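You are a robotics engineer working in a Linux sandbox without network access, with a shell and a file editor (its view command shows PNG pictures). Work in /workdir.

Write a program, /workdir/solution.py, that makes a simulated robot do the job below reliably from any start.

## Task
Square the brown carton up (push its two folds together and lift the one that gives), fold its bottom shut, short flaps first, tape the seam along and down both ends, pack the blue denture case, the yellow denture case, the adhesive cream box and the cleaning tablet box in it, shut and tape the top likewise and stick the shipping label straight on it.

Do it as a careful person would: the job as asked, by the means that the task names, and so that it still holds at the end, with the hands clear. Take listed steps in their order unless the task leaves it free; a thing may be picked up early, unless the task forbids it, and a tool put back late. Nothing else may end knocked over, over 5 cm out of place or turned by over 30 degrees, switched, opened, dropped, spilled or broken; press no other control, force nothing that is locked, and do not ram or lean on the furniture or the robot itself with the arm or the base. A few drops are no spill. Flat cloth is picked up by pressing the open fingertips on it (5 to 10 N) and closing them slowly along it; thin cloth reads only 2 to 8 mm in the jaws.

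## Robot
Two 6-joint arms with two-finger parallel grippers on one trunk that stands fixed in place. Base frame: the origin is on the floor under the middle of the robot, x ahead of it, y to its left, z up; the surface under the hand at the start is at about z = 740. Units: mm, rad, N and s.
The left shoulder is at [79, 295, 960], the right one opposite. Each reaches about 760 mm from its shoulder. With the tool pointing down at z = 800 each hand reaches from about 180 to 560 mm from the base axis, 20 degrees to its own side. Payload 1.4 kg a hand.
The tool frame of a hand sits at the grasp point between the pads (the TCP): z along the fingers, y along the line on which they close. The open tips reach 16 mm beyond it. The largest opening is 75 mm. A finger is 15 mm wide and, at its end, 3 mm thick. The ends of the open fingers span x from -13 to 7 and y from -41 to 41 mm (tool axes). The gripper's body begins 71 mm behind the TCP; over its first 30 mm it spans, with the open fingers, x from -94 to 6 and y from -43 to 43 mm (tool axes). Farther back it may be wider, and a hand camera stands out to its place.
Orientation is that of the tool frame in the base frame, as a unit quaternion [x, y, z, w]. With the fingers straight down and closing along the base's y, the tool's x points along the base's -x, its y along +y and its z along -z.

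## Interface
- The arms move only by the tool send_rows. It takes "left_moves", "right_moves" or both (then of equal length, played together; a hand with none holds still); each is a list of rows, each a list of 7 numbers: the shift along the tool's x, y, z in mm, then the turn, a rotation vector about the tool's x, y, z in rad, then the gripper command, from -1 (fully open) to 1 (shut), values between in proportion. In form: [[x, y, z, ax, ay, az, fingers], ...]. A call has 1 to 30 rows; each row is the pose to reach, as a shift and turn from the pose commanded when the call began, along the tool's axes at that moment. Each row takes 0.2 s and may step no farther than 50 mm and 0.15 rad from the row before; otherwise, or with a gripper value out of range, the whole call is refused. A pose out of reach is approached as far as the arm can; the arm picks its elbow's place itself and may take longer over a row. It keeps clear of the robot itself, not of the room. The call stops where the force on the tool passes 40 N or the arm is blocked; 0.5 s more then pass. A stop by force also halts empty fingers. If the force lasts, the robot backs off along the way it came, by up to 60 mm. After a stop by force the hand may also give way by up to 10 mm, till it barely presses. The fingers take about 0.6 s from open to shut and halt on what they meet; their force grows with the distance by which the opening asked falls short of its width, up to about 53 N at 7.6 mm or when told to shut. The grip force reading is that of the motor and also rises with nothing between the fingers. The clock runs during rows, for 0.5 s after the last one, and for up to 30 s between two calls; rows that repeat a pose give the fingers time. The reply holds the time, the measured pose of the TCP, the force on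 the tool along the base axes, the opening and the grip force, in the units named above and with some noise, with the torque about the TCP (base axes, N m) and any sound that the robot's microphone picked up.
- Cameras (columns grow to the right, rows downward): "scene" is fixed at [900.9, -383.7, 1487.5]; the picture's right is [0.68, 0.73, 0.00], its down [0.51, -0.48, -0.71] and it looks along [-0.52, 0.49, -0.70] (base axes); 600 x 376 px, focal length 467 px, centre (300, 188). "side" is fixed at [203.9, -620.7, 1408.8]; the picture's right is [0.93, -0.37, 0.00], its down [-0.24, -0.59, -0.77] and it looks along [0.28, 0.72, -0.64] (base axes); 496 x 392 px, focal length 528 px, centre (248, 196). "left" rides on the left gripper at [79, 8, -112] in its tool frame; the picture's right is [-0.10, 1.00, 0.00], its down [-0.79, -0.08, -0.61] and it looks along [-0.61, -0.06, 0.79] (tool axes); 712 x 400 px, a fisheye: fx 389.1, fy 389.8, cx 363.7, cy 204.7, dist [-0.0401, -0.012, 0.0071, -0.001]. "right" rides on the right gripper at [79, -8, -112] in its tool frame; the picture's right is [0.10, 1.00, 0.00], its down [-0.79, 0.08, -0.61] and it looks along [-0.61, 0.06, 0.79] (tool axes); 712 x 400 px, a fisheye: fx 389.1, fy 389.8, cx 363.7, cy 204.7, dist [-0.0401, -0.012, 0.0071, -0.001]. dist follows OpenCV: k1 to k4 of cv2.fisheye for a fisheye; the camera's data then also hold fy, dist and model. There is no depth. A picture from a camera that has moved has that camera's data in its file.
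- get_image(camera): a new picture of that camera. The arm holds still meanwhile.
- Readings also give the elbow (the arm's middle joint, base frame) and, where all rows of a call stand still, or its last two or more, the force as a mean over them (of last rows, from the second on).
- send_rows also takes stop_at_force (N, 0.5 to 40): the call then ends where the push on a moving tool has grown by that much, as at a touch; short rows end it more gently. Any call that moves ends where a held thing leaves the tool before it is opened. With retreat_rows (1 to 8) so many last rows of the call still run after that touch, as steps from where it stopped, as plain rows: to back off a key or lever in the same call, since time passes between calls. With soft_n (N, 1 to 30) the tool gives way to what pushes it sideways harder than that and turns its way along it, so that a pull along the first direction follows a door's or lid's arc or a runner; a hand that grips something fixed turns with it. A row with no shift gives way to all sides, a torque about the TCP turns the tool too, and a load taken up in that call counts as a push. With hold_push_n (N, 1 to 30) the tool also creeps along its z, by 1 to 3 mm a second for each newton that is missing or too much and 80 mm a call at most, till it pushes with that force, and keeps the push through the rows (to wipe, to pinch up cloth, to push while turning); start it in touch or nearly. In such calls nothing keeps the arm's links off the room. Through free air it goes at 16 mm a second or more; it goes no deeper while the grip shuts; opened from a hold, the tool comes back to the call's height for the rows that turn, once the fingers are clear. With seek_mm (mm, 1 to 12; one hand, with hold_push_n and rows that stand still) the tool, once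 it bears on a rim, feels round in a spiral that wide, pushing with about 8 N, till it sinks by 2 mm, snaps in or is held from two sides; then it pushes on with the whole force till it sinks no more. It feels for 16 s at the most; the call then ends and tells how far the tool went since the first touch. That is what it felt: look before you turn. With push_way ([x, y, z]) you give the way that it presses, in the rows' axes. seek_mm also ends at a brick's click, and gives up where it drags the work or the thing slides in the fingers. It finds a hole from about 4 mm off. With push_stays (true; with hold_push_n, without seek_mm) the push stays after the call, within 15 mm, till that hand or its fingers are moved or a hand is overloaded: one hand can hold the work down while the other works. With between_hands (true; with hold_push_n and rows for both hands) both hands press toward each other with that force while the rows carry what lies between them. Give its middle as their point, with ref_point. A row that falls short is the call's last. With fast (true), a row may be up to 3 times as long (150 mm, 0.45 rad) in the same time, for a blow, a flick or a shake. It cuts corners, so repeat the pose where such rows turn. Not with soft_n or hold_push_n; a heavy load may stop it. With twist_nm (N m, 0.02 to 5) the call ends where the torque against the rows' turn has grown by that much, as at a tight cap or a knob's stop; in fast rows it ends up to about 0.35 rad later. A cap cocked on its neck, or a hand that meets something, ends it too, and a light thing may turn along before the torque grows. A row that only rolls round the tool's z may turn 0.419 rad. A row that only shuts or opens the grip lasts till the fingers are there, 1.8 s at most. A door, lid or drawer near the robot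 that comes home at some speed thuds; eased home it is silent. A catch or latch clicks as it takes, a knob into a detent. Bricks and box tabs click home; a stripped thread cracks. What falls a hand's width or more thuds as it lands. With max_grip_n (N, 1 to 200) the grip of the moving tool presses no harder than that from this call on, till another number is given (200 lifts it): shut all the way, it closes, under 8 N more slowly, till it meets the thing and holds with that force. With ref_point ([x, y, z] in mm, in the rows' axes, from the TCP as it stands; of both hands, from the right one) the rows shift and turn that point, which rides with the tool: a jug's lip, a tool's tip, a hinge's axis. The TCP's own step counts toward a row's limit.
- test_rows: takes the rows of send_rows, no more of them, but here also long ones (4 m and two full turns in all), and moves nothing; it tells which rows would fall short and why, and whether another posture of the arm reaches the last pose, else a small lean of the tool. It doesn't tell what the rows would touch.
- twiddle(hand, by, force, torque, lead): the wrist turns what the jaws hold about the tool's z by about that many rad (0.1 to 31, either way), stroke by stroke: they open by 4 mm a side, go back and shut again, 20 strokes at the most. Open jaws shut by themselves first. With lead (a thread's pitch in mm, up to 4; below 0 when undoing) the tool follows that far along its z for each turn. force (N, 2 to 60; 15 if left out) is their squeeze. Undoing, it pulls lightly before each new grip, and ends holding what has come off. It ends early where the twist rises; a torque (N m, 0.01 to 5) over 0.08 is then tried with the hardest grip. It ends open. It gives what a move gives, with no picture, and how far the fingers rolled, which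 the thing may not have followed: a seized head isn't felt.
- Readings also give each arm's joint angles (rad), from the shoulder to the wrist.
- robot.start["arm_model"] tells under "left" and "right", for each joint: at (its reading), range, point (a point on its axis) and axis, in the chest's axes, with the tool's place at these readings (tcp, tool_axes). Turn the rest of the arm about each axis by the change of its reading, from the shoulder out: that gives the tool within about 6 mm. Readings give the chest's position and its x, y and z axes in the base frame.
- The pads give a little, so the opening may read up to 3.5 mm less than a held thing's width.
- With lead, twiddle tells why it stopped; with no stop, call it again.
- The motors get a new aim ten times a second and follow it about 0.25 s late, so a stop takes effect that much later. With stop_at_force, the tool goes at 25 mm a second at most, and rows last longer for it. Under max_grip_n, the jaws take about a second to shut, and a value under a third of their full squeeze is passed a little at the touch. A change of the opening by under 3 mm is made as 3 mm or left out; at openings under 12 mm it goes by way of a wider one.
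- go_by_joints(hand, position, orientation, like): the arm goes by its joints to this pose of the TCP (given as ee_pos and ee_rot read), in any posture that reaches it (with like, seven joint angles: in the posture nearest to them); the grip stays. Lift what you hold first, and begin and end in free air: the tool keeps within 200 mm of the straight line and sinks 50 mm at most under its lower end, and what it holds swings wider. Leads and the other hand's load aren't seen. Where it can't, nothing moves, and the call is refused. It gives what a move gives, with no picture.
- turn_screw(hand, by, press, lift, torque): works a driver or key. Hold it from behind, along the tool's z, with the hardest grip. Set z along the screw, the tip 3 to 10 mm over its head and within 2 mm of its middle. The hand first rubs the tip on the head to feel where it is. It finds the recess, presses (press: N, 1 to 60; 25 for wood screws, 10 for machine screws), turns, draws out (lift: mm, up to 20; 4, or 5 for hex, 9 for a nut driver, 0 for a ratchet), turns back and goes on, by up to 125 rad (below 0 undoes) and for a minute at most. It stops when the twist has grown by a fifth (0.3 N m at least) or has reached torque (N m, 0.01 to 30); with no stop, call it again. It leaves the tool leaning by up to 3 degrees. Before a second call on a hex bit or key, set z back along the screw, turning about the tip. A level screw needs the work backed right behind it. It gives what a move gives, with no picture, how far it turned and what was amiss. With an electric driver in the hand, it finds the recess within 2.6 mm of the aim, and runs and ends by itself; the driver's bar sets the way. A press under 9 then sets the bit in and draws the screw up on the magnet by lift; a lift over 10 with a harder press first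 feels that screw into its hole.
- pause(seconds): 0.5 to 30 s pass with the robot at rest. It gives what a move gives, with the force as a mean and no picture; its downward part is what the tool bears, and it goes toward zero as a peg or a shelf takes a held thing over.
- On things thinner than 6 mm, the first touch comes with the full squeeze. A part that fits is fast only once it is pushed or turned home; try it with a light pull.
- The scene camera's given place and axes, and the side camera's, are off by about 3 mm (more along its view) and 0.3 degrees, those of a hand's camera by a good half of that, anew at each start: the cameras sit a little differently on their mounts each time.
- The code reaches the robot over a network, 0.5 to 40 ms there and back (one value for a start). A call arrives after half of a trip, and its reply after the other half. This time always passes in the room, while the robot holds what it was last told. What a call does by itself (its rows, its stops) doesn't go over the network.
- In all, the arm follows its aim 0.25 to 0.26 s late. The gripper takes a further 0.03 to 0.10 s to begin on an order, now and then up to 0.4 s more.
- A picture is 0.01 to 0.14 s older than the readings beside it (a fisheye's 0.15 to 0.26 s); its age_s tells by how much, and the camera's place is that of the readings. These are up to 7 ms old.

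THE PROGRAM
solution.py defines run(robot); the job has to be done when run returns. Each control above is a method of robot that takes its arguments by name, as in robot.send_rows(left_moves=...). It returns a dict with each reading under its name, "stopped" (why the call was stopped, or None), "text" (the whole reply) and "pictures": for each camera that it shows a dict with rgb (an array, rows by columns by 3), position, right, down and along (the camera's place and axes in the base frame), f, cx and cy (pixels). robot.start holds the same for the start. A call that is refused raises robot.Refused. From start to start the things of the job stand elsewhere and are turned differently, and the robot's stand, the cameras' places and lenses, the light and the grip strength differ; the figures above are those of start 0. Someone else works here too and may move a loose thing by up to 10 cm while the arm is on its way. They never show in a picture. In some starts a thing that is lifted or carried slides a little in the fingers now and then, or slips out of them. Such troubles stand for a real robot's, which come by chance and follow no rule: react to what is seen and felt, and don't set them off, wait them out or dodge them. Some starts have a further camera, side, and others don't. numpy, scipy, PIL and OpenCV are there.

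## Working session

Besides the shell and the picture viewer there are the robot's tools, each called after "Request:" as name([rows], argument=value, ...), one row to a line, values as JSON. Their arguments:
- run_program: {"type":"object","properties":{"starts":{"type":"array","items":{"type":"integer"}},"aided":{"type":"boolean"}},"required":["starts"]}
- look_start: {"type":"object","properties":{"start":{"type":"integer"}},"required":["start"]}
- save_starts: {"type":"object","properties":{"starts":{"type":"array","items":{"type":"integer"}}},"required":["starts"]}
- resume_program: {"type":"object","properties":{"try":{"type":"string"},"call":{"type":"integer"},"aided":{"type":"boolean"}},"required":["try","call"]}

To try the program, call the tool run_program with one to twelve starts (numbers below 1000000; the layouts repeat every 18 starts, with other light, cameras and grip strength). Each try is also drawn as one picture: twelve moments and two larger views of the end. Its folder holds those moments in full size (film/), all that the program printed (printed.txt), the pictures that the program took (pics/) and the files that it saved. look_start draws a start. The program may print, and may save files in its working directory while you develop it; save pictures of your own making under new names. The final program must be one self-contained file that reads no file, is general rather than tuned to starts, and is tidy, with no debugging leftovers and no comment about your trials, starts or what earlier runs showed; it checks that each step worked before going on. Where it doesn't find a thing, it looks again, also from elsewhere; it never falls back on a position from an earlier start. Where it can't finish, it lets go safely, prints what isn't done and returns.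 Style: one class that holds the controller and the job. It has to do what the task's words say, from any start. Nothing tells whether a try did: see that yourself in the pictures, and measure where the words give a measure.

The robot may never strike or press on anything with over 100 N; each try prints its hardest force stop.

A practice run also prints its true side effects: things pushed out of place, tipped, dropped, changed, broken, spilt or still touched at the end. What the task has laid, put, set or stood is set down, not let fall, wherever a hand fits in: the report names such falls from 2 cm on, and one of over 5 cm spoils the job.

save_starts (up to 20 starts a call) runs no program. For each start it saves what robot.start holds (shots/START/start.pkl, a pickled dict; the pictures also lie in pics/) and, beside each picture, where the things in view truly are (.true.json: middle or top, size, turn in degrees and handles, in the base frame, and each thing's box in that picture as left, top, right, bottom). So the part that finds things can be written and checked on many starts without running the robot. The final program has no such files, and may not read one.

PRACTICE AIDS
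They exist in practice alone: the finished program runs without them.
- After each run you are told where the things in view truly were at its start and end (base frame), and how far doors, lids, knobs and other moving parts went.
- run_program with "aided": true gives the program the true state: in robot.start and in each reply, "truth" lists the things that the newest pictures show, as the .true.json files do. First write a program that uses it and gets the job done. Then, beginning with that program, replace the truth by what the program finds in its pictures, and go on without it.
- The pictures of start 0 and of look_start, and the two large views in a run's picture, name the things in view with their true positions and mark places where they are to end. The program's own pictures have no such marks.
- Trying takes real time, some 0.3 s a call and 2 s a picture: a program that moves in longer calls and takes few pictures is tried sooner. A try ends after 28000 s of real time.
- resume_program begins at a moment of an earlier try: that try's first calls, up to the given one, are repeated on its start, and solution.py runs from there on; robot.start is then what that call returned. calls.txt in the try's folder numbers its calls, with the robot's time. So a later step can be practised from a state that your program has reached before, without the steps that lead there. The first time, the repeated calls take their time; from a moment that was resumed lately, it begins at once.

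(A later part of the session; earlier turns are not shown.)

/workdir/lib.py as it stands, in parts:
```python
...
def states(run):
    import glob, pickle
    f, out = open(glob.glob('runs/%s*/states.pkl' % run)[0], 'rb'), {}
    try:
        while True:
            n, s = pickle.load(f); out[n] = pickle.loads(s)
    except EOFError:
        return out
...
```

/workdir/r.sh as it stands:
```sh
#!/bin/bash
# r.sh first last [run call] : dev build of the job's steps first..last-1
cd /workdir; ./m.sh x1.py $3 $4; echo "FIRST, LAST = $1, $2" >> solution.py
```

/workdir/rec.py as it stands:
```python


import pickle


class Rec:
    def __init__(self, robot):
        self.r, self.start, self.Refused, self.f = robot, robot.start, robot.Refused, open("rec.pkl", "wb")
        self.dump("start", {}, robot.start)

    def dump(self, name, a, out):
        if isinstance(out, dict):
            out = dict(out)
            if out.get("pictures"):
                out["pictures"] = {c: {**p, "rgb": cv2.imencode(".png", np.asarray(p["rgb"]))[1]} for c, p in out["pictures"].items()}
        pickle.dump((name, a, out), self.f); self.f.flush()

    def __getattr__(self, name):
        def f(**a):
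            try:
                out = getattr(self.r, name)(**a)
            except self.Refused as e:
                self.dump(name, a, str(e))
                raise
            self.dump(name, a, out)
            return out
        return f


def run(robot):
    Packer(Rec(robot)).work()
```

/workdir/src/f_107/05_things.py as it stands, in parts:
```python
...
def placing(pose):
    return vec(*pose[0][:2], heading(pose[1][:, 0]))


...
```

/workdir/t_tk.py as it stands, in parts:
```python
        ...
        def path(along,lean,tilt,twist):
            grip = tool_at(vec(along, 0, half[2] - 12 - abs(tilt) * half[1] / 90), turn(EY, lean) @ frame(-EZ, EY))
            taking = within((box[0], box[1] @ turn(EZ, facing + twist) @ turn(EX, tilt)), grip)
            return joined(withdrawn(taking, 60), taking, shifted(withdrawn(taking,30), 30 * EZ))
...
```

```bash
cd /workdir; sed -n '/STAGE.*yellow denture case$/,/STAGE.*adhesive/p' runs/107_start323/dbg.txt | cut -c1-160 | grep -v -E "item|inside" | head -110; grep -B6 -A8 -E "BLOCKED 329|MISSED" runs/107_start336/dbg.txt | cut -c1-160; python3 - <<'EOF'
import sys; sys.path.insert(0,'/workdir')
from lib import *
St=states('107_start323')
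for n in 'blue denture case','carton':
  last=None
  for c,s in St.items():
    if n in s['at'] and 520<c<830:
        p=placing(s['at'][n])
        if last is None or abs(p-last).max()>4: print(n[:4],c,p); last=p
EOF
```

```text
STAGE 553 796s yellow denture case
plan yellow denture case right 3.2
STAGE 553 796s the carton doesn't get to its place
set [382.3  -1.9  44.8] left 25.0
558 gripped |l [380.  59. 872.] e [ 0.  1. -2.] 0 F [0. 0. 0.]
561 set |l [323.  56. 872.] e [-3.  1. -2.] 0 F [1. 0. 2.]
  seen 570 carton q90
plan yellow denture case right 7.2
  seen 573 yellow q94
578 at yellow denture case |r [ 1. -2.  7.] e [ 1. -2.  2.] 1 F [0. 0. 0.]
width 58.7
STAGE 589 860s TROUBLE the yellow denture case doesn't go down
  seen 607 carton q90
  seen 607 gun q88
STAGE 607 886s yellow denture case
plan yellow denture case right 6.5
  seen 610 yellow q94
616 at yellow denture case |r [ 2.  1. -1.] e [ 0.  1. -6.] 0 F [-1.  0.  2.]
width 58.5
627 down |r [-22. -30.   6.] e [ 8. -2.  9.] 2 F [ 1. -1. -5.]
  seen 637 carton q87
     in [-30.1 -34.9   2.6] q87
STAGE 637 936s blue denture case
plan blue denture case left -7.6
plan blue denture case left -7.6
fetch left 4.5
  seen 640 blue d q85
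plan blue denture case left -11.7
STAGE 640 950s the carton doesn't get to its place
set [ 371.7 -120.4   45.3] left 25.0
646 gripped |l [324.  53. 873.] e [ 0.  0. -1.] 0 F [0. 0. 0.]
649 set |l [314. -64. 873.] e [-1.  1. -1.] 0 F [ 1. -1.  0.]
  seen 659 carton q92
plan blue denture case left 0.2
fetch left 12.0
  seen 662 blue d q91
plan blue denture case left -20.7
STAGE 662 997s the carton doesn't get to its place
set [384.5  -1.5  39.2] left 25.0
668 gripped |l [315. -66. 872.] e [-2. -1. -2.] 0 F [0. 0. 1.]
671 set |l [335.  58. 871.] e [ 0. -1. -3.] 0 F [-1.  1.  3.]
  seen 680 carton q88
plan blue denture case left -21.2
fetch left 4.6
  seen 683 blue d q91
plan blue denture case left -20.2
plan blue denture case left -20.2
fetch left 3.3
  seen 686 blue d q90
watch right [ 527.    18.1   48.  -107.8] -0.8
694 at blue denture case |l [-24.  -8.  -5.] e [ 2. -6. -9.] 1 F [-2. -2.  3.]
width 59.3
702 down |l [-232. -200.  -23.] e [-2.  0.  2.] 1 F [0. 0. 0.]
  seen 713 carton q86
     in [116.  -50.1 103.8] q-1
  seen 720 blue d q97
STAGE 720 1117s blue denture case
plan blue denture case right 11.7
  seen 724 blue d q94
730 at blue denture case |r [-12.  -4.   4.] e [-1. -4. -2.] 1 F [0. 0. 3.]
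width 58.0
741 down |r [ 48. -30.  -2.] e [-3.  1.  0.] 1 F [0. 0. 0.]
  seen 751 carton q77
     in [ 56.5 -18.   86.4] q72
STAGE 751 1177s adhesive cream box
watch left [373.1  26.  -11.4 -99.4] 12.5
  seen 318 carton q85
STAGE 318 488s hold
322 down |r [ 13.  24. 127.] e [0. 2. 5.] 1 F [0. 1. 0.]
325 down |r [ 14.  50. 113.] e [ 1. -1.  3.] 0 F [ 0.  1. -2.]
328 down |r [14. 43. 98.] e [ 0.  4. 15.] 3 F [-1. -1. -5.]
BLOCKED 329 27.1
329 down |r [ 15.  44. 101.] e [ 1.  9. 27.] 4 F [-1. -1. -7.]
333 hold |r [10. 24. 52.] e [-5.  8.  6.] 2 F [  1.  -3. -11.]
  seen 339 carton q94
STAGE 339 505s take gun
  seen 343 gun q95
348 at gun |l [-44. -15. -22.] e [0. 1. 1.] 0 F [ 1.  0. -1.]
STAGE 357 537s tape
  held 365 1.1 q64 0.8 true x -1.4 roller 0.0
--
550 spread |l [ 0. 97. 75.] e [0. 3. 0.] 1 F [0. 0. 0.] |r [  4. -98.  82.] e [4. 0. 3.] 1 F [ 1.  2. -1.]
  seen 559 carton q95
STAGE 559 796s cleaning tablet box
plan cleaning tablet box left 12.0
  seen 562 cleani q96
568 at cleaning tablet box |l [-2.  2.  0.] e [ 0.  2. -4.] 1 F [0. 0. 3.]
MISSED 0.0
  seen 578 carton q94
     in [-69.6  33.5 -82.7] q19
  seen 585 cleani q96
  inside []
STAGE 585 844s blue denture case
plan blue denture case left 11.3
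  seen 589 blue d q94
594 at blue denture case |l [-16.   2.   2.] e [-1.  2. -4.] 0 F [0. 0. 2.]
blue 521 [628.3  77.  -90.4]
blue 641 [ 622.7   59.1 -167.2]
blue 663 [632.9  77.7 -94.7]
blue 684 [625.6  62.9 -91. ]
blue 703 [ 341.4 -326.1  -63.9]
blue 721 [ 336.3 -314.1  -63.8]
blue 742 [439.9  15.  128.9]
cart 521 [385.5 -22.8   4.9]
cart 564 [382.3  -1.9  44.8]
cart 652 [ 371.7 -120.4   45.3]
cart 674 [384.5  -1.5  39.2]
cart 790 [407.7 -34.1  23.7]
cart 797 [410.1 -29.4  23.9]
```

```bash
cd /workdir; ./r.sh 0 11 > /dev/null; cp solution.py src/dev_108.py; diff <(tail -n 5 src/dev_107.py) <(tail -n 5 src/dev_108.py); ./final.sh; cp final.py src/final_108.py; cp -r f src/f_108; cat final.py rec.py > solution.py; rm -f runs/107_*/rec.pkl runs/104_*/rec.pkl; df -h /workdir | tail -n 1
```

```text
  2220  13802 114325 final.py
unused __init__
never loaded __init__
rest 1961 {'_slant', '_arm'}
rest 1975 {'_arm'}
rest 1990 {'_tilt'}
longest [119, 119, 120, 120, 120, 120, 120, 120, 120, 120] 0 0
/dev/vda        252G  8.3G   73G  11% /
```

Request:
run_program(starts=[309,345,346,355,357,354,343,349,359,351,352,356])

```text
start 309: the program ran to its end; ended at 1543 s after 1098 calls; force stops 0; side effects: none; picture: runs/108_start309/film.png
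truly, at the start (base frame, mm): blue denture case middle [545.0, 272.0, 758.0], turned -75.0 degrees; brown carton inside top [306.0, 206.0, 813.0], turned -76.0 degrees; yellow denture case middle [557.0, 115.0, 758.0], turned -71.0 degrees; adhesive cream box middle [379.0, -65.0, 752.0], turned 47.0 degrees; cleaning tablet box middle [660.0, -66.0, 757.0], turned 113.0 degrees; shipping label middle [522.0, -109.0, 815.0], turned -85.0 degrees; brown carton left wall middle [340.0, 241.0, 748.0], turned to 2.0 degrees (shut 90.0, open 0.0); brown carton left top flap middle [418.0, 260.0, 748.0], turned to 0.0 degrees (shut 90.0, open 0.0); brown carton front top flap middle [428.0, 237.0, 742.0], turned to 0.0 degrees (shut 90.0, open 0.0); brown carton left bottom flap middle [263.0, 221.0, 748.0], turned to 0.0 degrees (shut 90.0, open 0.0); brown carton front bottom flap middle [265.0, 196.0, 742.0], turned to 0.0 degrees (shut 90.0, open 0.0); red tape gun middle [420.0, 433.0, 769.0], turned 4.0 degrees; brown carton back wall middle [381.0, 81.0, 751.0], turned to 178.0 degrees (shut 90.0, open 0.0); brown carton back top flap middle [462.0, 101.0, 751.0], turned to 0.0 degrees (shut 90.0, open 0.0); brown carton back bottom flap middle [299.0, 60.0, 751.0], turned to 0.0 degrees (shut 90.0, open 0.0); brown carton right wall middle [387.0, 56.0, 744.0], turned to 2.0 degrees (shut 90.0, open 0.0)
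truly, at the end (base frame, mm): brown carton middle [368.0, 102.0, 790.0], turned 28.0 degrees; shipping label middle [400.0, 38.0, 840.0], turned -62.0 degrees; red tape gun middle [415.0, 433.0, 769.0], turned 4.0 degrees; brown carton front top flap middle [385.0, 71.0, 838.0], turned to 90.3 degrees (shut 90.0, open 0.0); brown carton right top flap middle [456.0, 68.0, 834.0], turned to 89.9 degrees (shut 90.0, open 0.0); brown carton right wall middle [488.0, 85.0, 790.0], turned to 89.7 degrees (shut 90.0, open 0.0); brown carton left top flap middle [348.0, 10.0, 834.0], turned to 89.9 degrees (shut 90.0, open 0.0); brown carton back top flap middle [420.0, 7.0, 838.0], turned to 90.2 degrees (shut 90.0, open 0.0); brown carton left wall middle [317.0, -6.0, 790.0], turned to 89.7 degrees (shut 90.0, open 0.0); brown carton back wall middle [436.0, -24.0, 790.0], turned to 90.3 degrees (shut 90.0, open 0.0); door lever middle [-7.0, 556.0, 1021.0], turned to -0.0 degrees (shut 0.0, open 40.0); carton leaflet middle [716.0, 266.0, 873.0], turned -82.0 degrees
truly, parts that move: brown carton left wall turns from 90 (shut) to 0 (open) degrees: 2 at the start, 2 to 135 on the way, 89.7 at the end; brown carton left top flap turns from 90 (shut) to 0 (open) degrees: 0 at the start, 0 to 128.7 on the way, 89.9 at the end; brown carton front top flap turns from 90 (shut) to 0 (open) degrees: 0 at the start, -39.8 to 90.3 on the way, 90.3 at the end; brown carton left bottom flap turns from 90 (shut) to 0 (open) degrees: 0 at the start, 0 to 122.4 on the way, 89.7 at the end; brown carton front bottom flap turns from 90 (shut) to 0 (open) degrees: 0 at the start, -40.7 to 90.3 on the way, 90.1 at the end; brown carton back wall turns from 90 (shut) to 0 (open) degrees: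 178 at the start, 45 to 178 on the way, 90.3 at the end; brown carton back top flap turns from 90 (shut) to 0 (open) degrees: 0 at the start, -40.3 to 90.3 on the way, 90.2 at the end; brown carton back bottom flap turns from 90 (shut) to 0 (open) degrees: 0 at the start, -40.3 to 90.3 on the way, 90 at the end

start 345: the program ran to its end; ended at 1505 s after 1070 calls; force stops 0; side effects: none; picture: runs/108_start345/film.png
truly, at the start (base frame, mm): blue denture case middle [545.0, 272.0, 758.0], turned -75.0 degrees; brown carton inside top [306.0, 206.0, 813.0], turned -76.0 degrees; yellow denture case middle [557.0, 115.0, 758.0], turned -71.0 degrees; adhesive cream box middle [379.0, -65.0, 752.0], turned 47.0 degrees; cleaning tablet box middle [660.0, -66.0, 757.0], turned 113.0 degrees; shipping label middle [522.0, -109.0, 815.0], turned -85.0 degrees; brown carton left bottom flap middle [263.0, 221.0, 748.0], turned to 0.0 degrees (shut 90.0, open 0.0); brown carton left wall middle [340.0, 241.0, 748.0], turned to 2.0 degrees (shut 90.0, open 0.0); brown carton front bottom flap middle [265.0, 196.0, 742.0], turned to 0.0 degrees (shut 90.0, open 0.0); brown carton left top flap middle [418.0, 260.0, 748.0], turned to 0.0 degrees (shut 90.0, open 0.0); brown carton front top flap middle [428.0, 237.0, 742.0], turned to 0.0 degrees (shut 90.0, open 0.0); red tape gun middle [420.0, 433.0, 769.0], turned 4.0 degrees; brown carton back bottom flap middle [299.0, 60.0, 751.0], turned to 0.0 degrees (shut 90.0, open 0.0); brown carton back wall middle [381.0, 81.0, 751.0], turned to 178.0 degrees (shut 90.0, open 0.0); brown carton right bottom flap middle [309.0, 37.0, 744.0], turned to -0.0 degrees (shut 90.0, open 0.0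); brown carton right wall middle [387.0, 56.0, 744.0], turned to 2.0 degrees (shut 90.0, open 0.0)
truly, at the end (base frame, mm): brown carton middle [363.0, 107.0, 790.0], turned 28.0 degrees; shipping label middle [402.0, 44.0, 840.0], turned -62.0 degrees; red tape gun middle [418.0, 433.0, 769.0], turned 4.0 degrees; brown carton front top flap middle [380.0, 76.0, 838.0], turned to 90.3 degrees (shut 90.0, open 0.0); brown carton right top flap middle [452.0, 73.0, 834.0], turned to 89.9 degrees (shut 90.0, open 0.0); brown carton right wall middle [483.0, 90.0, 790.0], turned to 89.1 degrees (shut 90.0, open 0.0); brown carton left top flap middle [344.0, 16.0, 834.0], turned to 89.9 degrees (shut 90.0, open 0.0); brown carton back top flap middle [416.0, 13.0, 838.0], turned to 90.2 degrees (shut 90.0, open 0.0); brown carton left wall middle [313.0, -2.0, 790.0], turned to 89.1 degrees (shut 90.0, open 0.0); brown carton back wall middle [433.0, -19.0, 790.0], turned to 90.9 degrees (shut 90.0, open 0.0); door lever middle [-7.0, 556.0, 1021.0], turned to -0.0 degrees (shut 0.0, open 40.0); carton leaflet middle [723.0, 262.0, 873.0], turned -80.0 degrees
truly, parts that move: brown carton left bottom flap turns from 90 (shut) to 0 (open) degrees: 0 at the start, 0 to 124.5 on the way, 89.7 at the end; brown carton left wall turns from 90 (shut) to 0 (open) degrees: 2 at the start, 2 to 135 on the way, 89.1 at the end; brown carton front bottom flap turns from 90 (shut) to 0 (open) degrees: 0 at the start, -40.6 to 90.3 on the way, 90.1 at the end; brown carton left top flap turns from 90 (shut) to 0 (open) degrees: 0 at the start, -0.1 to 131.2 on the way, 89.9 at the end; brown carton front top flap turns from 90 (shut) to 0 (open) degrees: 0 at the start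, -40.3 to 90.3 on the way, 90.3 at the end; brown carton back bottom flap turns from 90 (shut) to 0 (open) degrees: 0 at the start, -40.3 to 90.3 on the way, 90 at the end; brown carton back wall turns from 90 (shut) to 0 (open) degrees: 178 at the start, 45 to 178 on the way, 90.9 at the end; brown carton right bottom flap turns from 90 (shut) to 0 (open) degrees: -0 at the start, -0 to 125.9 on the way, 89.7 at the end

start 346: the program ran to its end; ended at 1524 s after 1082 calls; force stops 0; side effects: none; picture: runs/108_start346/film.png
truly, at the start (base frame, mm): blue denture case middle [664.0, 164.0, 758.0], turned -92.0 degrees; brown carton inside top [444.0, 134.0, 813.0], turned -96.0 degrees; yellow denture case middle [639.0, -38.0, 758.0], turned 8.0 degrees; adhesive cream box middle [388.0, -142.0, 752.0], turned 152.0 degrees; cleaning tablet box middle [672.0, -154.0, 757.0], turned 167.0 degrees; shipping label middle [536.0, -253.0, 815.0], turned -99.0 degrees; brown carton left bottom flap middle [409.0, 163.0, 748.0], turned to 0.0 degrees (shut 90.0, open 0.0); brown carton front bottom flap middle [403.0, 138.0, 742.0], turned to 0.0 degrees (shut 90.0, open 0.0); brown carton right bottom flap middle [391.0, -26.0, 744.0], turned to -0.0 degrees (shut 90.0, open 0.0); brown carton back bottom flap middle [389.0, -1.0, 751.0], turned to 0.0 degrees (shut 90.0, open 0.0); brown carton left wall middle [488.0, 155.0, 748.0], turned to 2.0 degrees (shut 90.0, open 0.0); brown carton right wall middle [470.0, -34.0, 744.0], turned to 2.0 degrees (shut 90.0, open 0.0); brown carton back wall middle [473.0, -9.0, 751.0], turned to 178.0 degrees (shut 90.0, open 0.0); brown carton left top flap middle [568.0, 147.0, 748.0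], turned to 0.0 degrees (shut 90.0, open 0.0); brown carton front top flap middle [570.0, 122.0, 742.0], turned to 0.0 degrees (shut 90.0, open 0.0); brown carton right top flap middle [550.0, -42.0, 744.0], turned to -0.0 degrees (shut 90.0, open 0.0)
truly, at the end (base frame, mm): brown carton middle [421.0, 62.0, 790.0], turned 17.0 degrees; shipping label middle [442.0, -10.0, 840.0], turned -73.0 degrees; brown carton front top flap middle [432.0, 28.0, 838.0], turned to 90.2 degrees (shut 90.0, open 0.0); red tape gun middle [564.0, 312.0, 769.0], turned -3.0 degrees; brown carton left top flap middle [384.0, -24.0, 834.0], turned to 89.9 degrees (shut 90.0, open 0.0); brown carton right top flap middle [501.0, 11.0, 834.0], turned to 89.9 degrees (shut 90.0, open 0.0); brown carton back top flap middle [453.0, -41.0, 838.0], turned to 90.1 degrees (shut 90.0, open 0.0); brown carton left wall middle [350.0, -35.0, 790.0], turned to 89.8 degrees (shut 90.0, open 0.0); brown carton right wall middle [535.0, 21.0, 790.0], turned to 89.8 degrees (shut 90.0, open 0.0); brown carton back wall middle [463.0, -75.0, 790.0], turned to 90.2 degrees (shut 90.0, open 0.0); door lever middle [161.0, 495.0, 1021.0], turned to -0.0 degrees (shut 0.0, open 40.0); carton leaflet middle [833.0, 108.0, 873.0], turned -91.0 degrees
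truly, parts that move: brown carton left bottom flap turns from 90 (shut) to 0 (open) degrees: 0 at the start, 0 to 124.4 on the way, 89.7 at the end; brown carton front bottom flap turns from 90 (shut) to 0 (open) degrees: 0 at the start, -40.9 to 90.3 on the way, 90.1 at the end; brown carton right bottom flap turns from 90 (shut) to 0 (open) degrees: -0 at the start, -0 to 129.6 on the way, 89.7 at the end; brown carton back bottom flap turns from 90 (shut) to 0 (open) degrees: 0 at the start, -40.2 to 90.1 on the way, 90 at the end; brown carton left wall turns from 90 (shut) to 0 (open) degrees: 2 at the start, 2 to 135 on the way, 89.8 at the end; brown carton right wall turns from 90 (shut) to 0 (open) degrees: 2 at the start, 2 to 135 on the way, 89.8 at the end; brown carton back wall turns from 90 (shut) to 0 (open) degrees: 178 at the start, 45 to 178 on the way, 90.2 at the end; brown carton left top flap turns from 90 (shut) to 0 (open) degrees: 0 at the start, 0 to 118.8 on the way, 89.9 at the end

start 355: the program ran to its end; ended at 1610 s after 1147 calls; force stops 0; side effects: none; picture: runs/108_start355/film.png
truly, at the start (base frame, mm): blue denture case middle [607.0, 268.0, 758.0], turned -48.0 degrees; brown carton inside top [363.0, 169.0, 813.0], turned -82.0 degrees; yellow denture case middle [635.0, 147.0, 758.0], turned -91.0 degrees; adhesive cream box middle [548.0, -145.0, 752.0], turned 93.0 degrees; cleaning tablet box middle [643.0, 51.0, 757.0], turned 2.0 degrees; shipping label middle [632.0, -140.0, 815.0], turned -106.0 degrees; brown carton right bottom flap middle [348.0, 1.0, 744.0], turned to -0.0 degrees (shut 90.0, open 0.0); brown carton back bottom flap middle [340.0, 25.0, 751.0], turned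 to 0.0 degrees (shut 90.0, open 0.0); brown carton left bottom flap middle [322.0, 189.0, 748.0], turned to 0.0 degrees (shut 90.0, open 0.0); brown carton front bottom flap middle [322.0, 164.0, 742.0], turned to 0.0 degrees (shut 90.0, open 0.0); brown carton right wall middle [427.0, 11.0, 744.0], turned to 2.0 degrees (shut 90.0, open 0.0); brown carton back wall middle [424.0, 36.0, 751.0], turned to 178.0 degrees (shut 90.0, open 0.0); brown carton left wall middle [401.0, 200.0, 748.0], turned to 2.0 degrees (shut 90.0, open 0.0); brown carton right top flap middle [506.0, 22.0, 744.0], turned to -0.0 degrees (shut 90.0, open 0.0); brown carton back top flap middle [507.0, 48.0, 751.0], turned to 0.0 degrees (shut 90.0, open 0.0); brown carton left top flap middle [480.0, 211.0, 748.0], turned to 0.0 degrees (shut 90.0, open 0.0)
truly, at the end (base frame, mm): brown carton middle [397.0, 107.0, 790.0], turned 24.0 degrees; shipping label middle [426.0, 42.0, 840.0], turned -67.0 degrees; brown carton front top flap middle [411.0, 74.0, 838.0], turned to 90.3 degrees (shut 90.0, open 0.0); red tape gun middle [509.0, 453.0, 769.0], turned 8.0 degrees; brown carton right top flap middle [482.0, 66.0, 834.0], turned to 89.9 degrees (shut 90.0, open 0.0); brown carton right wall middle [515.0, 80.0, 790.0], turned to 89.7 degrees (shut 90.0, open 0.0); brown carton left top flap middle [370.0, 17.0, 834.0], turned to 89.9 degrees (shut 90.0, open 0.0); brown carton back top flap middle [441.0, 8.0, 838.0], turned to 90.2 degrees (shut 90.0, open 0.0); brown carton left wall middle [338.0, 2.0, 790.0], turned to 89.7 degrees (shut 90.0, open 0.0); door lever middle [92.0, 557.0, 1021.0], turned to -0.0 degrees (shut 0.0, open 40.0); brown carton back wall middle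 [455.0, -24.0, 790.0], turned to 90.3 degrees (shut 90.0, open 0.0); carton leaflet middle [802.0, 237.0, 873.0], turned -88.0 degrees
truly, parts that move: brown carton right bottom flap turns from 90 (shut) to 0 (open) degrees: -0 at the start, -0 to 126.8 on the way, 89.7 at the end; brown carton back bottom flap turns from 90 (shut) to 0 (open) degrees: 0 at the start, -40.3 to 90 on the way, 90 at the end; brown carton left bottom flap turns from 90 (shut) to 0 (open) degrees: 0 at the start, 0 to 126.3 on the way, 89.6 at the end; brown carton front bottom flap turns from 90 (shut) to 0 (open) degrees: 0 at the start, -40.9 to 90.3 on the way, 90 at the end; brown carton right wall turns from 90 (shut) to 0 (open) degrees: 2 at the start, 2 to 135 on the way, 89.7 at the end; brown carton back wall turns from 90 (shut) to 0 (open) degrees: 178 at the start, 45 to 178 on the way, 90.3 at the end; brown carton left wall turns from 90 (shut) to 0 (open) degrees: 2 at the start, 2 to 135 on the way, 89.7 at the end; brown carton right top flap turns from 90 (shut) to 0 (open) degrees: -0 at the start, -0 to 127.7 on the way, 89.9 at the end

start 357: the program ran to its end; ended at 1543 s after 1116 calls; force stops 0; side effects: none; picture: runs/108_start357/film.png
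truly, at the start (base frame, mm): blue denture case middle [500.0, 223.0, 758.0], turned -108.0 degrees; brown carton inside top [260.0, 135.0, 813.0], turned -83.0 degrees; yellow denture case middle [506.0, 123.0, 758.0], turned 10.0 degrees; adhesive cream box middle [371.0, -131.0, 752.0], turned 11.0 degrees; cleaning tablet box middle [504.0, -69.0, 757.0], turned 49.0 degrees; shipping label middle [497.0, -210.0, 815.0], turned -112.0 degrees; brown carton left wall middle [299.0, 165.0, 748.0], turned to 2.0 degrees (shut 90.0, open 0.0); brown carton left bottom flap middle [219.0, 155.0, 748.0], turned to 0.0 degrees (shut 90.0, open 0.0); brown carton left top flap middle [378.0, 174.0, 748.0], turned to 0.0 degrees (shut 90.0, open 0.0); brown carton front bottom flap middle [218.0, 130.0, 742.0], turned to 0.0 degrees (shut 90.0, open 0.0); brown carton front top flap middle [385.0, 150.0, 742.0], turned to 0.0 degrees (shut 90.0, open 0.0); red tape gun middle [355.0, 354.0, 769.0], turned 4.0 degrees; brown carton back wall middle [318.0, 1.0, 751.0], turned to 178.0 degrees (shut 90.0, open 0.0); brown carton back bottom flap middle [235.0, -9.0, 751.0], turned to 0.0 degrees (shut 90.0, open 0.0); brown carton back top flap middle [402.0, 11.0, 751.0], turned to 0.0 degrees (shut 90.0, open 0.0); brown carton right wall middle [322.0, -24.0, 744.0], turned to 2.0 degrees (shut 90.0, open 0.0)
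truly, at the end (base frame, mm): brown carton middle [371.0, 99.0, 790.0], turned 24.0 degrees; shipping label middle [407.0, 30.0, 840.0], turned -66.0 degrees; red tape gun middle [356.0, 356.0, 769.0], turned 4.0 degrees; brown carton front top flap middle [386.0, 66.0, 838.0], turned to 90.2 degrees (shut 90.0, open 0.0); brown carton left top flap middle [344.0, 9.0, 834.0], turned to 89.9 degrees (shut 90.0, open 0.0); brown carton left wall middle [311.0, -6.0, 790.0], turned to 89.8 degrees (shut 90.0, open 0.0); brown carton right top flap middle [456.0, 58.0, 834.0], turned to 89.9 degrees (shut 90.0, open 0.0); brown carton back top flap middle [415.0, 0.0, 838.0], turned to 90.0 degrees (shut 90.0, open 0.0); brown carton right wall middle [489.0, 72.0, 790.0], turned to 89.8 degrees (shut 90.0, open 0.0); brown carton back wall middle [429.0, -32.0, 790.0], turned to 90.2 degrees (shut 90.0, open 0.0); door lever middle [-26.0, 502.0, 1021.0], turned to -0.0 degrees (shut 0.0, open 40.0)
truly, parts that move: brown carton left wall turns from 90 (shut) to 0 (open) degrees: 2 at the start, 2 to 135 on the way, 89.8 at the end; brown carton left bottom flap turns from 90 (shut) to 0 (open) degrees: 0 at the start, 0 to 119.6 on the way, 89.7 at the end; brown carton left top flap turns from 90 (shut) to 0 (open) degrees: 0 at the start, 0 to 122.5 on the way, 89.9 at the end; brown carton front bottom flap turns from 90 (shut) to 0 (open) degrees: 0 at the start, -40.9 to 90.4 on the way, 90 at the end; brown carton front top flap turns from 90 (shut) to 0 (open) degrees: 0 at the start, -40.8 to 90.3 on the way, 90.2 at the end; brown carton back wall turns from 90 (shut) to 0 (open) degrees: 178 at the start, 45 to 178 on the way, 90.2 at the end; brown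 carton back bottom flap turns from 90 (shut) to 0 (open) degrees: 0 at the start, -44.8 to 90 on the way, 90 at the end; brown carton back top flap turns from 90 (shut) to 0 (open) degrees: 0 at the start, -40.6 to 90 on the way, 90 at the end

start 354: the program ran to its end; ended at 1455 s after 1038 calls; force stops 0; side effects: none; picture: runs/108_start354/film.png
truly, at the start (base frame, mm): blue denture case middle [419.0, 524.0, 758.0], turned -60.0 degrees; brown carton inside top [252.0, 359.0, 813.0], turned -59.0 degrees; yellow denture case middle [497.0, 419.0, 758.0], turned -50.0 degrees; adhesive cream box middle [444.0, 98.0, 752.0], turned -81.0 degrees; cleaning tablet box middle [572.0, 327.0, 757.0], turned 71.0 degrees; shipping label middle [563.0, 124.0, 815.0], turned -70.0 degrees; brown carton left wall middle [275.0, 402.0, 748.0], turned to 2.0 degrees (shut 90.0, open 0.0); brown carton left bottom flap middle [206.0, 361.0, 748.0], turned to 0.0 degrees (shut 90.0, open 0.0); brown carton left top flap middle [343.0, 444.0, 748.0], turned to 0.0 degrees (shut 90.0, open 0.0); brown carton front bottom flap middle [216.0, 337.0, 742.0], turned to 0.0 degrees (shut 90.0, open 0.0); brown carton front top flap middle [359.0, 424.0, 742.0], turned to 0.0 degrees (shut 90.0, open 0.0); brown carton back wall middle [360.0, 261.0, 751.0], turned to 178.0 degrees (shut 90.0, open 0.0); brown carton back bottom flap middle [289.0, 218.0, 751.0], turned to 0.0 degrees (shut 90.0, open 0.0); brown carton back top flap middle [432.0, 305.0, 751.0], turned to 0.0 degrees (shut 90.0, open 0.0); brown carton right wall middle [374.0, 240.0, 744.0], turned to 2.0 degrees (shut 90.0, open 0.0); brown carton right bottom flap middle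 [305.0, 198.0, 744.0], turned to -0.0 degrees (shut 90.0, open 0.0)
truly, at the end (base frame, mm): brown carton middle [369.0, 263.0, 790.0], turned 23.0 degrees; shipping label middle [397.0, 197.0, 840.0], turned -67.0 degrees; red tape gun middle [199.0, 565.0, 769.0], turned 46.0 degrees; brown carton left top flap middle [343.0, 174.0, 834.0], turned to 89.9 degrees (shut 90.0, open 0.0); brown carton front top flap middle [383.0, 231.0, 838.0], turned to 90.2 degrees (shut 90.0, open 0.0); brown carton left wall middle [310.0, 159.0, 790.0], turned to 88.9 degrees (shut 90.0, open 0.0); brown carton back top flap middle [414.0, 165.0, 838.0], turned to 90.0 degrees (shut 90.0, open 0.0); brown carton right top flap middle [455.0, 222.0, 834.0], turned to 89.9 degrees (shut 90.0, open 0.0); brown carton back wall middle [429.0, 132.0, 790.0], turned to 91.1 degrees (shut 90.0, open 0.0); brown carton right wall middle [488.0, 236.0, 790.0], turned to 88.9 degrees (shut 90.0, open 0.0); door lever middle [-189.0, 413.0, 1021.0], turned to -0.0 degrees (shut 0.0, open 40.0); carton leaflet middle [592.0, 571.0, 873.0], turned -48.0 degrees
truly, parts that move: brown carton left wall turns from 90 (shut) to 0 (open) degrees: 2 at the start, 2 to 135 on the way, 88.9 at the end; brown carton left bottom flap turns from 90 (shut) to 0 (open) degrees: 0 at the start, 0 to 126 on the way, 89.6 at the end; brown carton left top flap turns from 90 (shut) to 0 (open) degrees: 0 at the start, 0 to 126.2 on the way, 89.9 at the end; brown carton front bottom flap turns from 90 (shut) to 0 (open) degrees: 0 at the start, -40.9 to 90.3 on the way, 90.2 at the end; brown carton front top flap turns from 90 (shut) to 0 (open) degrees: 0 at the start, -40.3 to 90.4 on the way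, 90.2 at the end; brown carton back wall turns from 90 (shut) to 0 (open) degrees: 178 at the start, 45 to 178 on the way, 91.1 at the end; brown carton back bottom flap turns from 90 (shut) to 0 (open) degrees: 0 at the start, -45.7 to 89.3 on the way, 89.3 at the end; brown carton back top flap turns from 90 (shut) to 0 (open) degrees: 0 at the start, -40.6 to 90 on the way, 90 at the end

start 343: the program ran to its end; ended at 1713 s after 1205 calls; force stops 0; side effects: none; picture: runs/108_start343/film.png
truly, at the start (base frame, mm): blue denture case middle [654.0, 244.0, 758.0], turned -100.0 degrees; brown carton inside top [388.0, 163.0, 813.0], turned -74.0 degrees; yellow denture case middle [638.0, 110.0, 758.0], turned -86.0 degrees; adhesive cream box middle [358.0, -191.0, 752.0], turned -176.0 degrees; cleaning tablet box middle [685.0, -70.0, 757.0], turned 150.0 degrees; shipping label middle [636.0, -207.0, 815.0], turned -104.0 degrees; brown carton left bottom flap middle [344.0, 177.0, 748.0], turned to 0.0 degrees (shut 90.0, open 0.0); brown carton front bottom flap middle [347.0, 152.0, 742.0], turned to 0.0 degrees (shut 90.0, open 0.0); brown carton left wall middle [421.0, 199.0, 748.0], turned to 2.0 degrees (shut 90.0, open 0.0); brown carton left top flap middle [498.0, 220.0, 748.0], turned to 0.0 degrees (shut 90.0, open 0.0); brown carton back bottom flap middle [385.0, 17.0, 751.0], turned to 0.0 degrees (shut 90.0, open 0.0); brown carton front top flap middle [509.0, 197.0, 742.0], turned to 0.0 degrees (shut 90.0, open 0.0); brown carton back wall middle [466.0, 40.0, 751.0], turned to 178.0 degrees (shut 90.0, open 0.0); brown carton right bottom flap middle [396.0, -6.0, 744.0], turned to -0.0 degrees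 (shut 90.0, open 0.0); brown carton right wall middle [473.0, 16.0, 744.0], turned to 2.0 degrees (shut 90.0, open 0.0); brown carton back top flap middle [547.0, 63.0, 751.0], turned to 0.0 degrees (shut 90.0, open 0.0)
truly, at the end (base frame, mm): brown carton middle [382.0, 106.0, 790.0], turned 28.0 degrees; shipping label middle [419.0, 47.0, 840.0], turned -62.0 degrees; brown carton right top flap middle [470.0, 72.0, 834.0], turned to 89.9 degrees (shut 90.0, open 0.0); brown carton front top flap middle [399.0, 75.0, 838.0], turned to 90.2 degrees (shut 90.0, open 0.0); brown carton right wall middle [502.0, 88.0, 790.0], turned to 89.8 degrees (shut 90.0, open 0.0); brown carton back top flap middle [434.0, 11.0, 838.0], turned to 90.2 degrees (shut 90.0, open 0.0); red tape gun middle [540.0, 379.0, 769.0], turned -2.0 degrees; brown carton back wall middle [450.0, -20.0, 790.0], turned to 90.2 degrees (shut 90.0, open 0.0); brown carton left wall middle [331.0, -3.0, 790.0], turned to 89.8 degrees (shut 90.0, open 0.0); door lever middle [138.0, 553.0, 1021.0], turned to -0.0 degrees (shut 0.0, open 40.0); carton leaflet middle [806.0, 189.0, 873.0], turned -95.0 degrees
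truly, parts that move: brown carton left bottom flap turns from 90 (shut) to 0 (open) degrees: 0 at the start, -0.1 to 125.8 on the way, 89.7 at the end; brown carton front bottom flap turns from 90 (shut) to 0 (open) degrees: 0 at the start, -40.6 to 90.3 on the way, 90 at the end; brown carton left wall turns from 90 (shut) to 0 (open) degrees: 2 at the start, 2 to 135 on the way, 89.8 at the end; brown carton left top flap turns from 90 (shut) to 0 (open) degrees: 0 at the start, -0.1 to 125.9 on the way, 89.9 at the end; brown carton back bottom flap turns from 90 (shut) to 0 (open) degrees: 0 at the start, -39.7 to 90 on the way, 90 at the end; brown carton front top flap turns from 90 (shut) to 0 (open) degrees: 0 at the start, -40.2 to 90.3 on the way, 90.2 at the end; brown carton back wall turns from 90 (shut) to 0 (open) degrees: 178 at the start, 45 to 178 on the way, 90.2 at the end; brown carton right bottom flap turns from 90 (shut) to 0 (open) degrees: -0 at the start, -0.1 to 122.2 on the way, 89.7 at the end

start 349: the program ran to its end; ended at 1670 s after 1176 calls; force stops 0; side effects: none; picture: runs/108_start349/film.png
truly, at the start (base frame, mm): blue denture case middle [660.0, 177.0, 758.0], turned 103.0 degrees; brown carton inside top [397.0, 88.0, 813.0], turned -77.0 degrees; yellow denture case middle [657.0, -69.0, 758.0], turned -80.0 degrees; adhesive cream box middle [512.0, -220.0, 752.0], turned -176.0 degrees; cleaning tablet box middle [394.0, -278.0, 757.0], turned -178.0 degrees; shipping label middle [666.0, -229.0, 815.0], turned -113.0 degrees; brown carton left bottom flap middle [355.0, 103.0, 748.0], turned to 0.0 degrees (shut 90.0, open 0.0); brown carton front bottom flap middle [357.0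, 78.0, 742.0], turned to 0.0 degrees (shut 90.0, open 0.0); brown carton left wall middle [432.0, 122.0, 748.0], turned to 2.0 degrees (shut 90.0, open 0.0); brown carton back bottom flap middle [388.0, -58.0, 751.0], turned to 0.0 degrees (shut 90.0, open 0.0); brown carton back wall middle [470.0, -39.0, 751.0], turned to 178.0 degrees (shut 90.0, open 0.0); brown carton left top flap middle [510.0, 140.0, 748.0], turned to 0.0 degrees (shut 90.0, open 0.0); brown carton front top flap middle [520.0, 116.0, 742.0], turned to 0.0 degrees (shut 90.0, open 0.0); brown carton right top flap middle [554.0, -45.0, 744.0], turned to -0.0 degrees (shut 90.0, open 0.0); brown carton back top flap middle [552.0, -20.0, 751.0], turned to 0.0 degrees (shut 90.0, open 0.0); red tape gun middle [519.0, 323.0, 769.0], turned 3.0 degrees
truly, at the end (base frame, mm): brown carton middle [411.0, 55.0, 790.0], turned 22.0 degrees; shipping label middle [441.0, -9.0, 840.0], turned -68.0 degrees; brown carton front top flap middle [424.0, 21.0, 838.0], turned to 90.3 degrees (shut 90.0, open 0.0); red tape gun middle [517.0, 323.0, 769.0], turned 3.0 degrees; brown carton right top flap middle [495.0, 10.0, 834.0], turned to 89.9 degrees (shut 90.0, open 0.0); brown carton left top flap middle [381.0, -34.0, 834.0], turned to 89.9 degrees (shut 90.0, open 0.0); brown carton back top flap middle [452.0, -45.0, 838.0], turned to 90.2 degrees (shut 90.0, open 0.0); brown carton right wall middle [528.0, 23.0, 790.0], turned to 89.4 degrees (shut 90.0, open 0.0); brown carton left wall middle [348.0, -48.0, 790.0], turned to 89.4 degrees (shut 90.0, open 0.0); brown carton left bottom flap middle [381.0, -34.0, 745.0], turned to 89.7 degrees (shut 90.0, open 0.0); brown carton back wall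 middle [465.0, -79.0, 790.0], turned to 90.6 degrees (shut 90.0, open 0.0); door lever middle [148.0, 471.0, 1021.0], turned to -0.0 degrees (shut 0.0, open 40.0)
truly, parts that move: brown carton left bottom flap turns from 90 (shut) to 0 (open) degrees: 0 at the start, 0 to 130.5 on the way, 89.7 at the end; brown carton front bottom flap turns from 90 (shut) to 0 (open) degrees: 0 at the start, -40.6 to 90.3 on the way, 90 at the end; brown carton left wall turns from 90 (shut) to 0 (open) degrees: 2 at the start, 2 to 135 on the way, 89.4 at the end; brown carton back bottom flap turns from 90 (shut) to 0 (open) degrees: 0 at the start, -41.1 to 90.2 on the way, 90 at the end; brown carton back wall turns from 90 (shut) to 0 (open) degrees: 178 at the start, 45 to 178 on the way, 90.6 at the end; brown carton left top flap turns from 90 (shut) to 0 (open) degrees: 0 at the start, 0 to 127.1 on the way, 89.9 at the end; brown carton front top flap turns from 90 (shut) to 0 (open) degrees: 0 at the start, -40.2 to 90.3 on the way, 90.3 at the end; brown carton right top flap turns from 90 (shut) to 0 (open) degrees: -0 at the start, -0 to 121.6 on the way, 89.9 at the end

start 359: the program ran to its end; ended at 1626 s after 1110 calls; force stops 0; side effects: none; picture: runs/108_start359/film.png
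truly, at the start (base frame, mm): brown carton middle [433.0, 49.0, 742.0], turned -104.0 degrees; blue denture case middle [625.0, 80.0, 758.0], turned -92.0 degrees; brown carton inside top [392.0, 59.0, 813.0], turned -104.0 degrees; yellow denture case middle [598.0, -28.0, 758.0], turned -99.0 degrees; adhesive cream box middle [460.0, -283.0, 752.0], turned 50.0 degrees; cleaning tablet box middle [593.0, -128.0, 757.0], turned -82.0 degrees; shipping label middle [568.0, -305.0, 815.0], turned -94.0 degrees; brown carton left bottom flap middle [362.0, 93.0, 748.0], turned to 0.0 degrees (shut 90.0, open 0.0); brown carton front bottom flap middle [352.0, 69.0, 742.0], turned to 0.0 degrees (shut 90.0, open 0.0); brown carton left wall middle [439.0, 73.0, 748.0], turned to 2.0 degrees (shut 90.0, open 0.0); brown carton back bottom flap middle [318.0, -67.0, 751.0], turned to 0.0 degrees (shut 90.0, open 0.0); brown carton left top flap middle [517.0, 54.0, 748.0], turned to 0.0 degrees (shut 90.0, open 0.0); brown carton right bottom flap middle [316.0, -92.0, 744.0], turned to -0.0 degrees (shut 90.0, open 0.0); red tape gun middle [474.0, 262.0, 769.0], turned 0.0 degrees; brown carton back wall middle [400.0, -87.0, 751.0], turned to 178.0 degrees (shut 90.0, open 0.0); brown carton front top flap middle [515.0, 29.0, 742.0], turned to 0.0 degrees (shut 90.0, open 0.0)
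truly, at the end (base frame, mm): brown carton middle [390.0, -3.0, 790.0], turned 16.0 degrees; shipping label middle [410.0, -73.0, 840.0], turned -75.0 degrees; brown carton front top flap middle [400.0, -37.0, 838.0], turned to 90.2 degrees (shut 90.0, open 0.0); red tape gun middle [474.0, 262.0, 769.0], turned 0.0 degrees; brown carton right top flap middle [469.0, -55.0, 834.0], turned to 89.9 degrees (shut 90.0, open 0.0); brown carton left top flap middle [351.0, -88.0, 834.0], turned to 89.9 degrees (shut 90.0, open 0.0); brown carton back top flap middle [421.0, -106.0, 838.0], turned to 90.0 degrees (shut 90.0, open 0.0); brown carton right wall middle [504.0, -45.0, 790.0], turned to 89.6 degrees (shut 90.0, open 0.0); brown carton left wall middle [317.0, -98.0, 790.0], turned to 89.6 degrees (shut 90.0, open 0.0); brown carton back wall middle [430.0, -141.0, 790.0], turned to 90.4 degrees (shut 90.0, open 0.0); door lever middle [127.0, 467.0, 1021.0], turned to -0.0 degrees (shut 0.0, open 40.0); carton leaflet middle [770.0, 32.0, 873.0], turned -95.0 degrees
truly, parts that move: brown carton left bottom flap turns from 90 (shut) to 0 (open) degrees: 0 at the start, 0 to 122.9 on the way, 89.7 at the end; brown carton front bottom flap turns from 90 (shut) to 0 (open) degrees: 0 at the start, -41.1 to 90.4 on the way, 90.1 at the end; brown carton left wall turns from 90 (shut) to 0 (open) degrees: 2 at the start, 2 to 135 on the way, 89.6 at the end; brown carton back bottom flap turns from 90 (shut) to 0 (open) degrees: 0 at the start, -40.5 to 90 on the way, 90 at the end; brown carton left top flap turns from 90 (shut) to 0 (open) degrees: 0 at the start, 0 to 122.9 on the way, 89.9 at the end; brown carton right bottom flap turns from 90 (shut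) to 0 (open) degrees: -0 at the start, -0 to 124.3 on the way, 89.7 at the end; brown carton back wall turns from 90 (shut) to 0 (open) degrees: 178 at the start, 45 to 178 on the way, 90.4 at the end; brown carton front top flap turns from 90 (shut) to 0 (open) degrees: 0 at the start, -40.2 to 90.4 on the way, 90.2 at the end

start 351: the program ran to its end; ended at 1631 s after 1142 calls; force stops 0; side effects: none; picture: runs/108_start351/film.png
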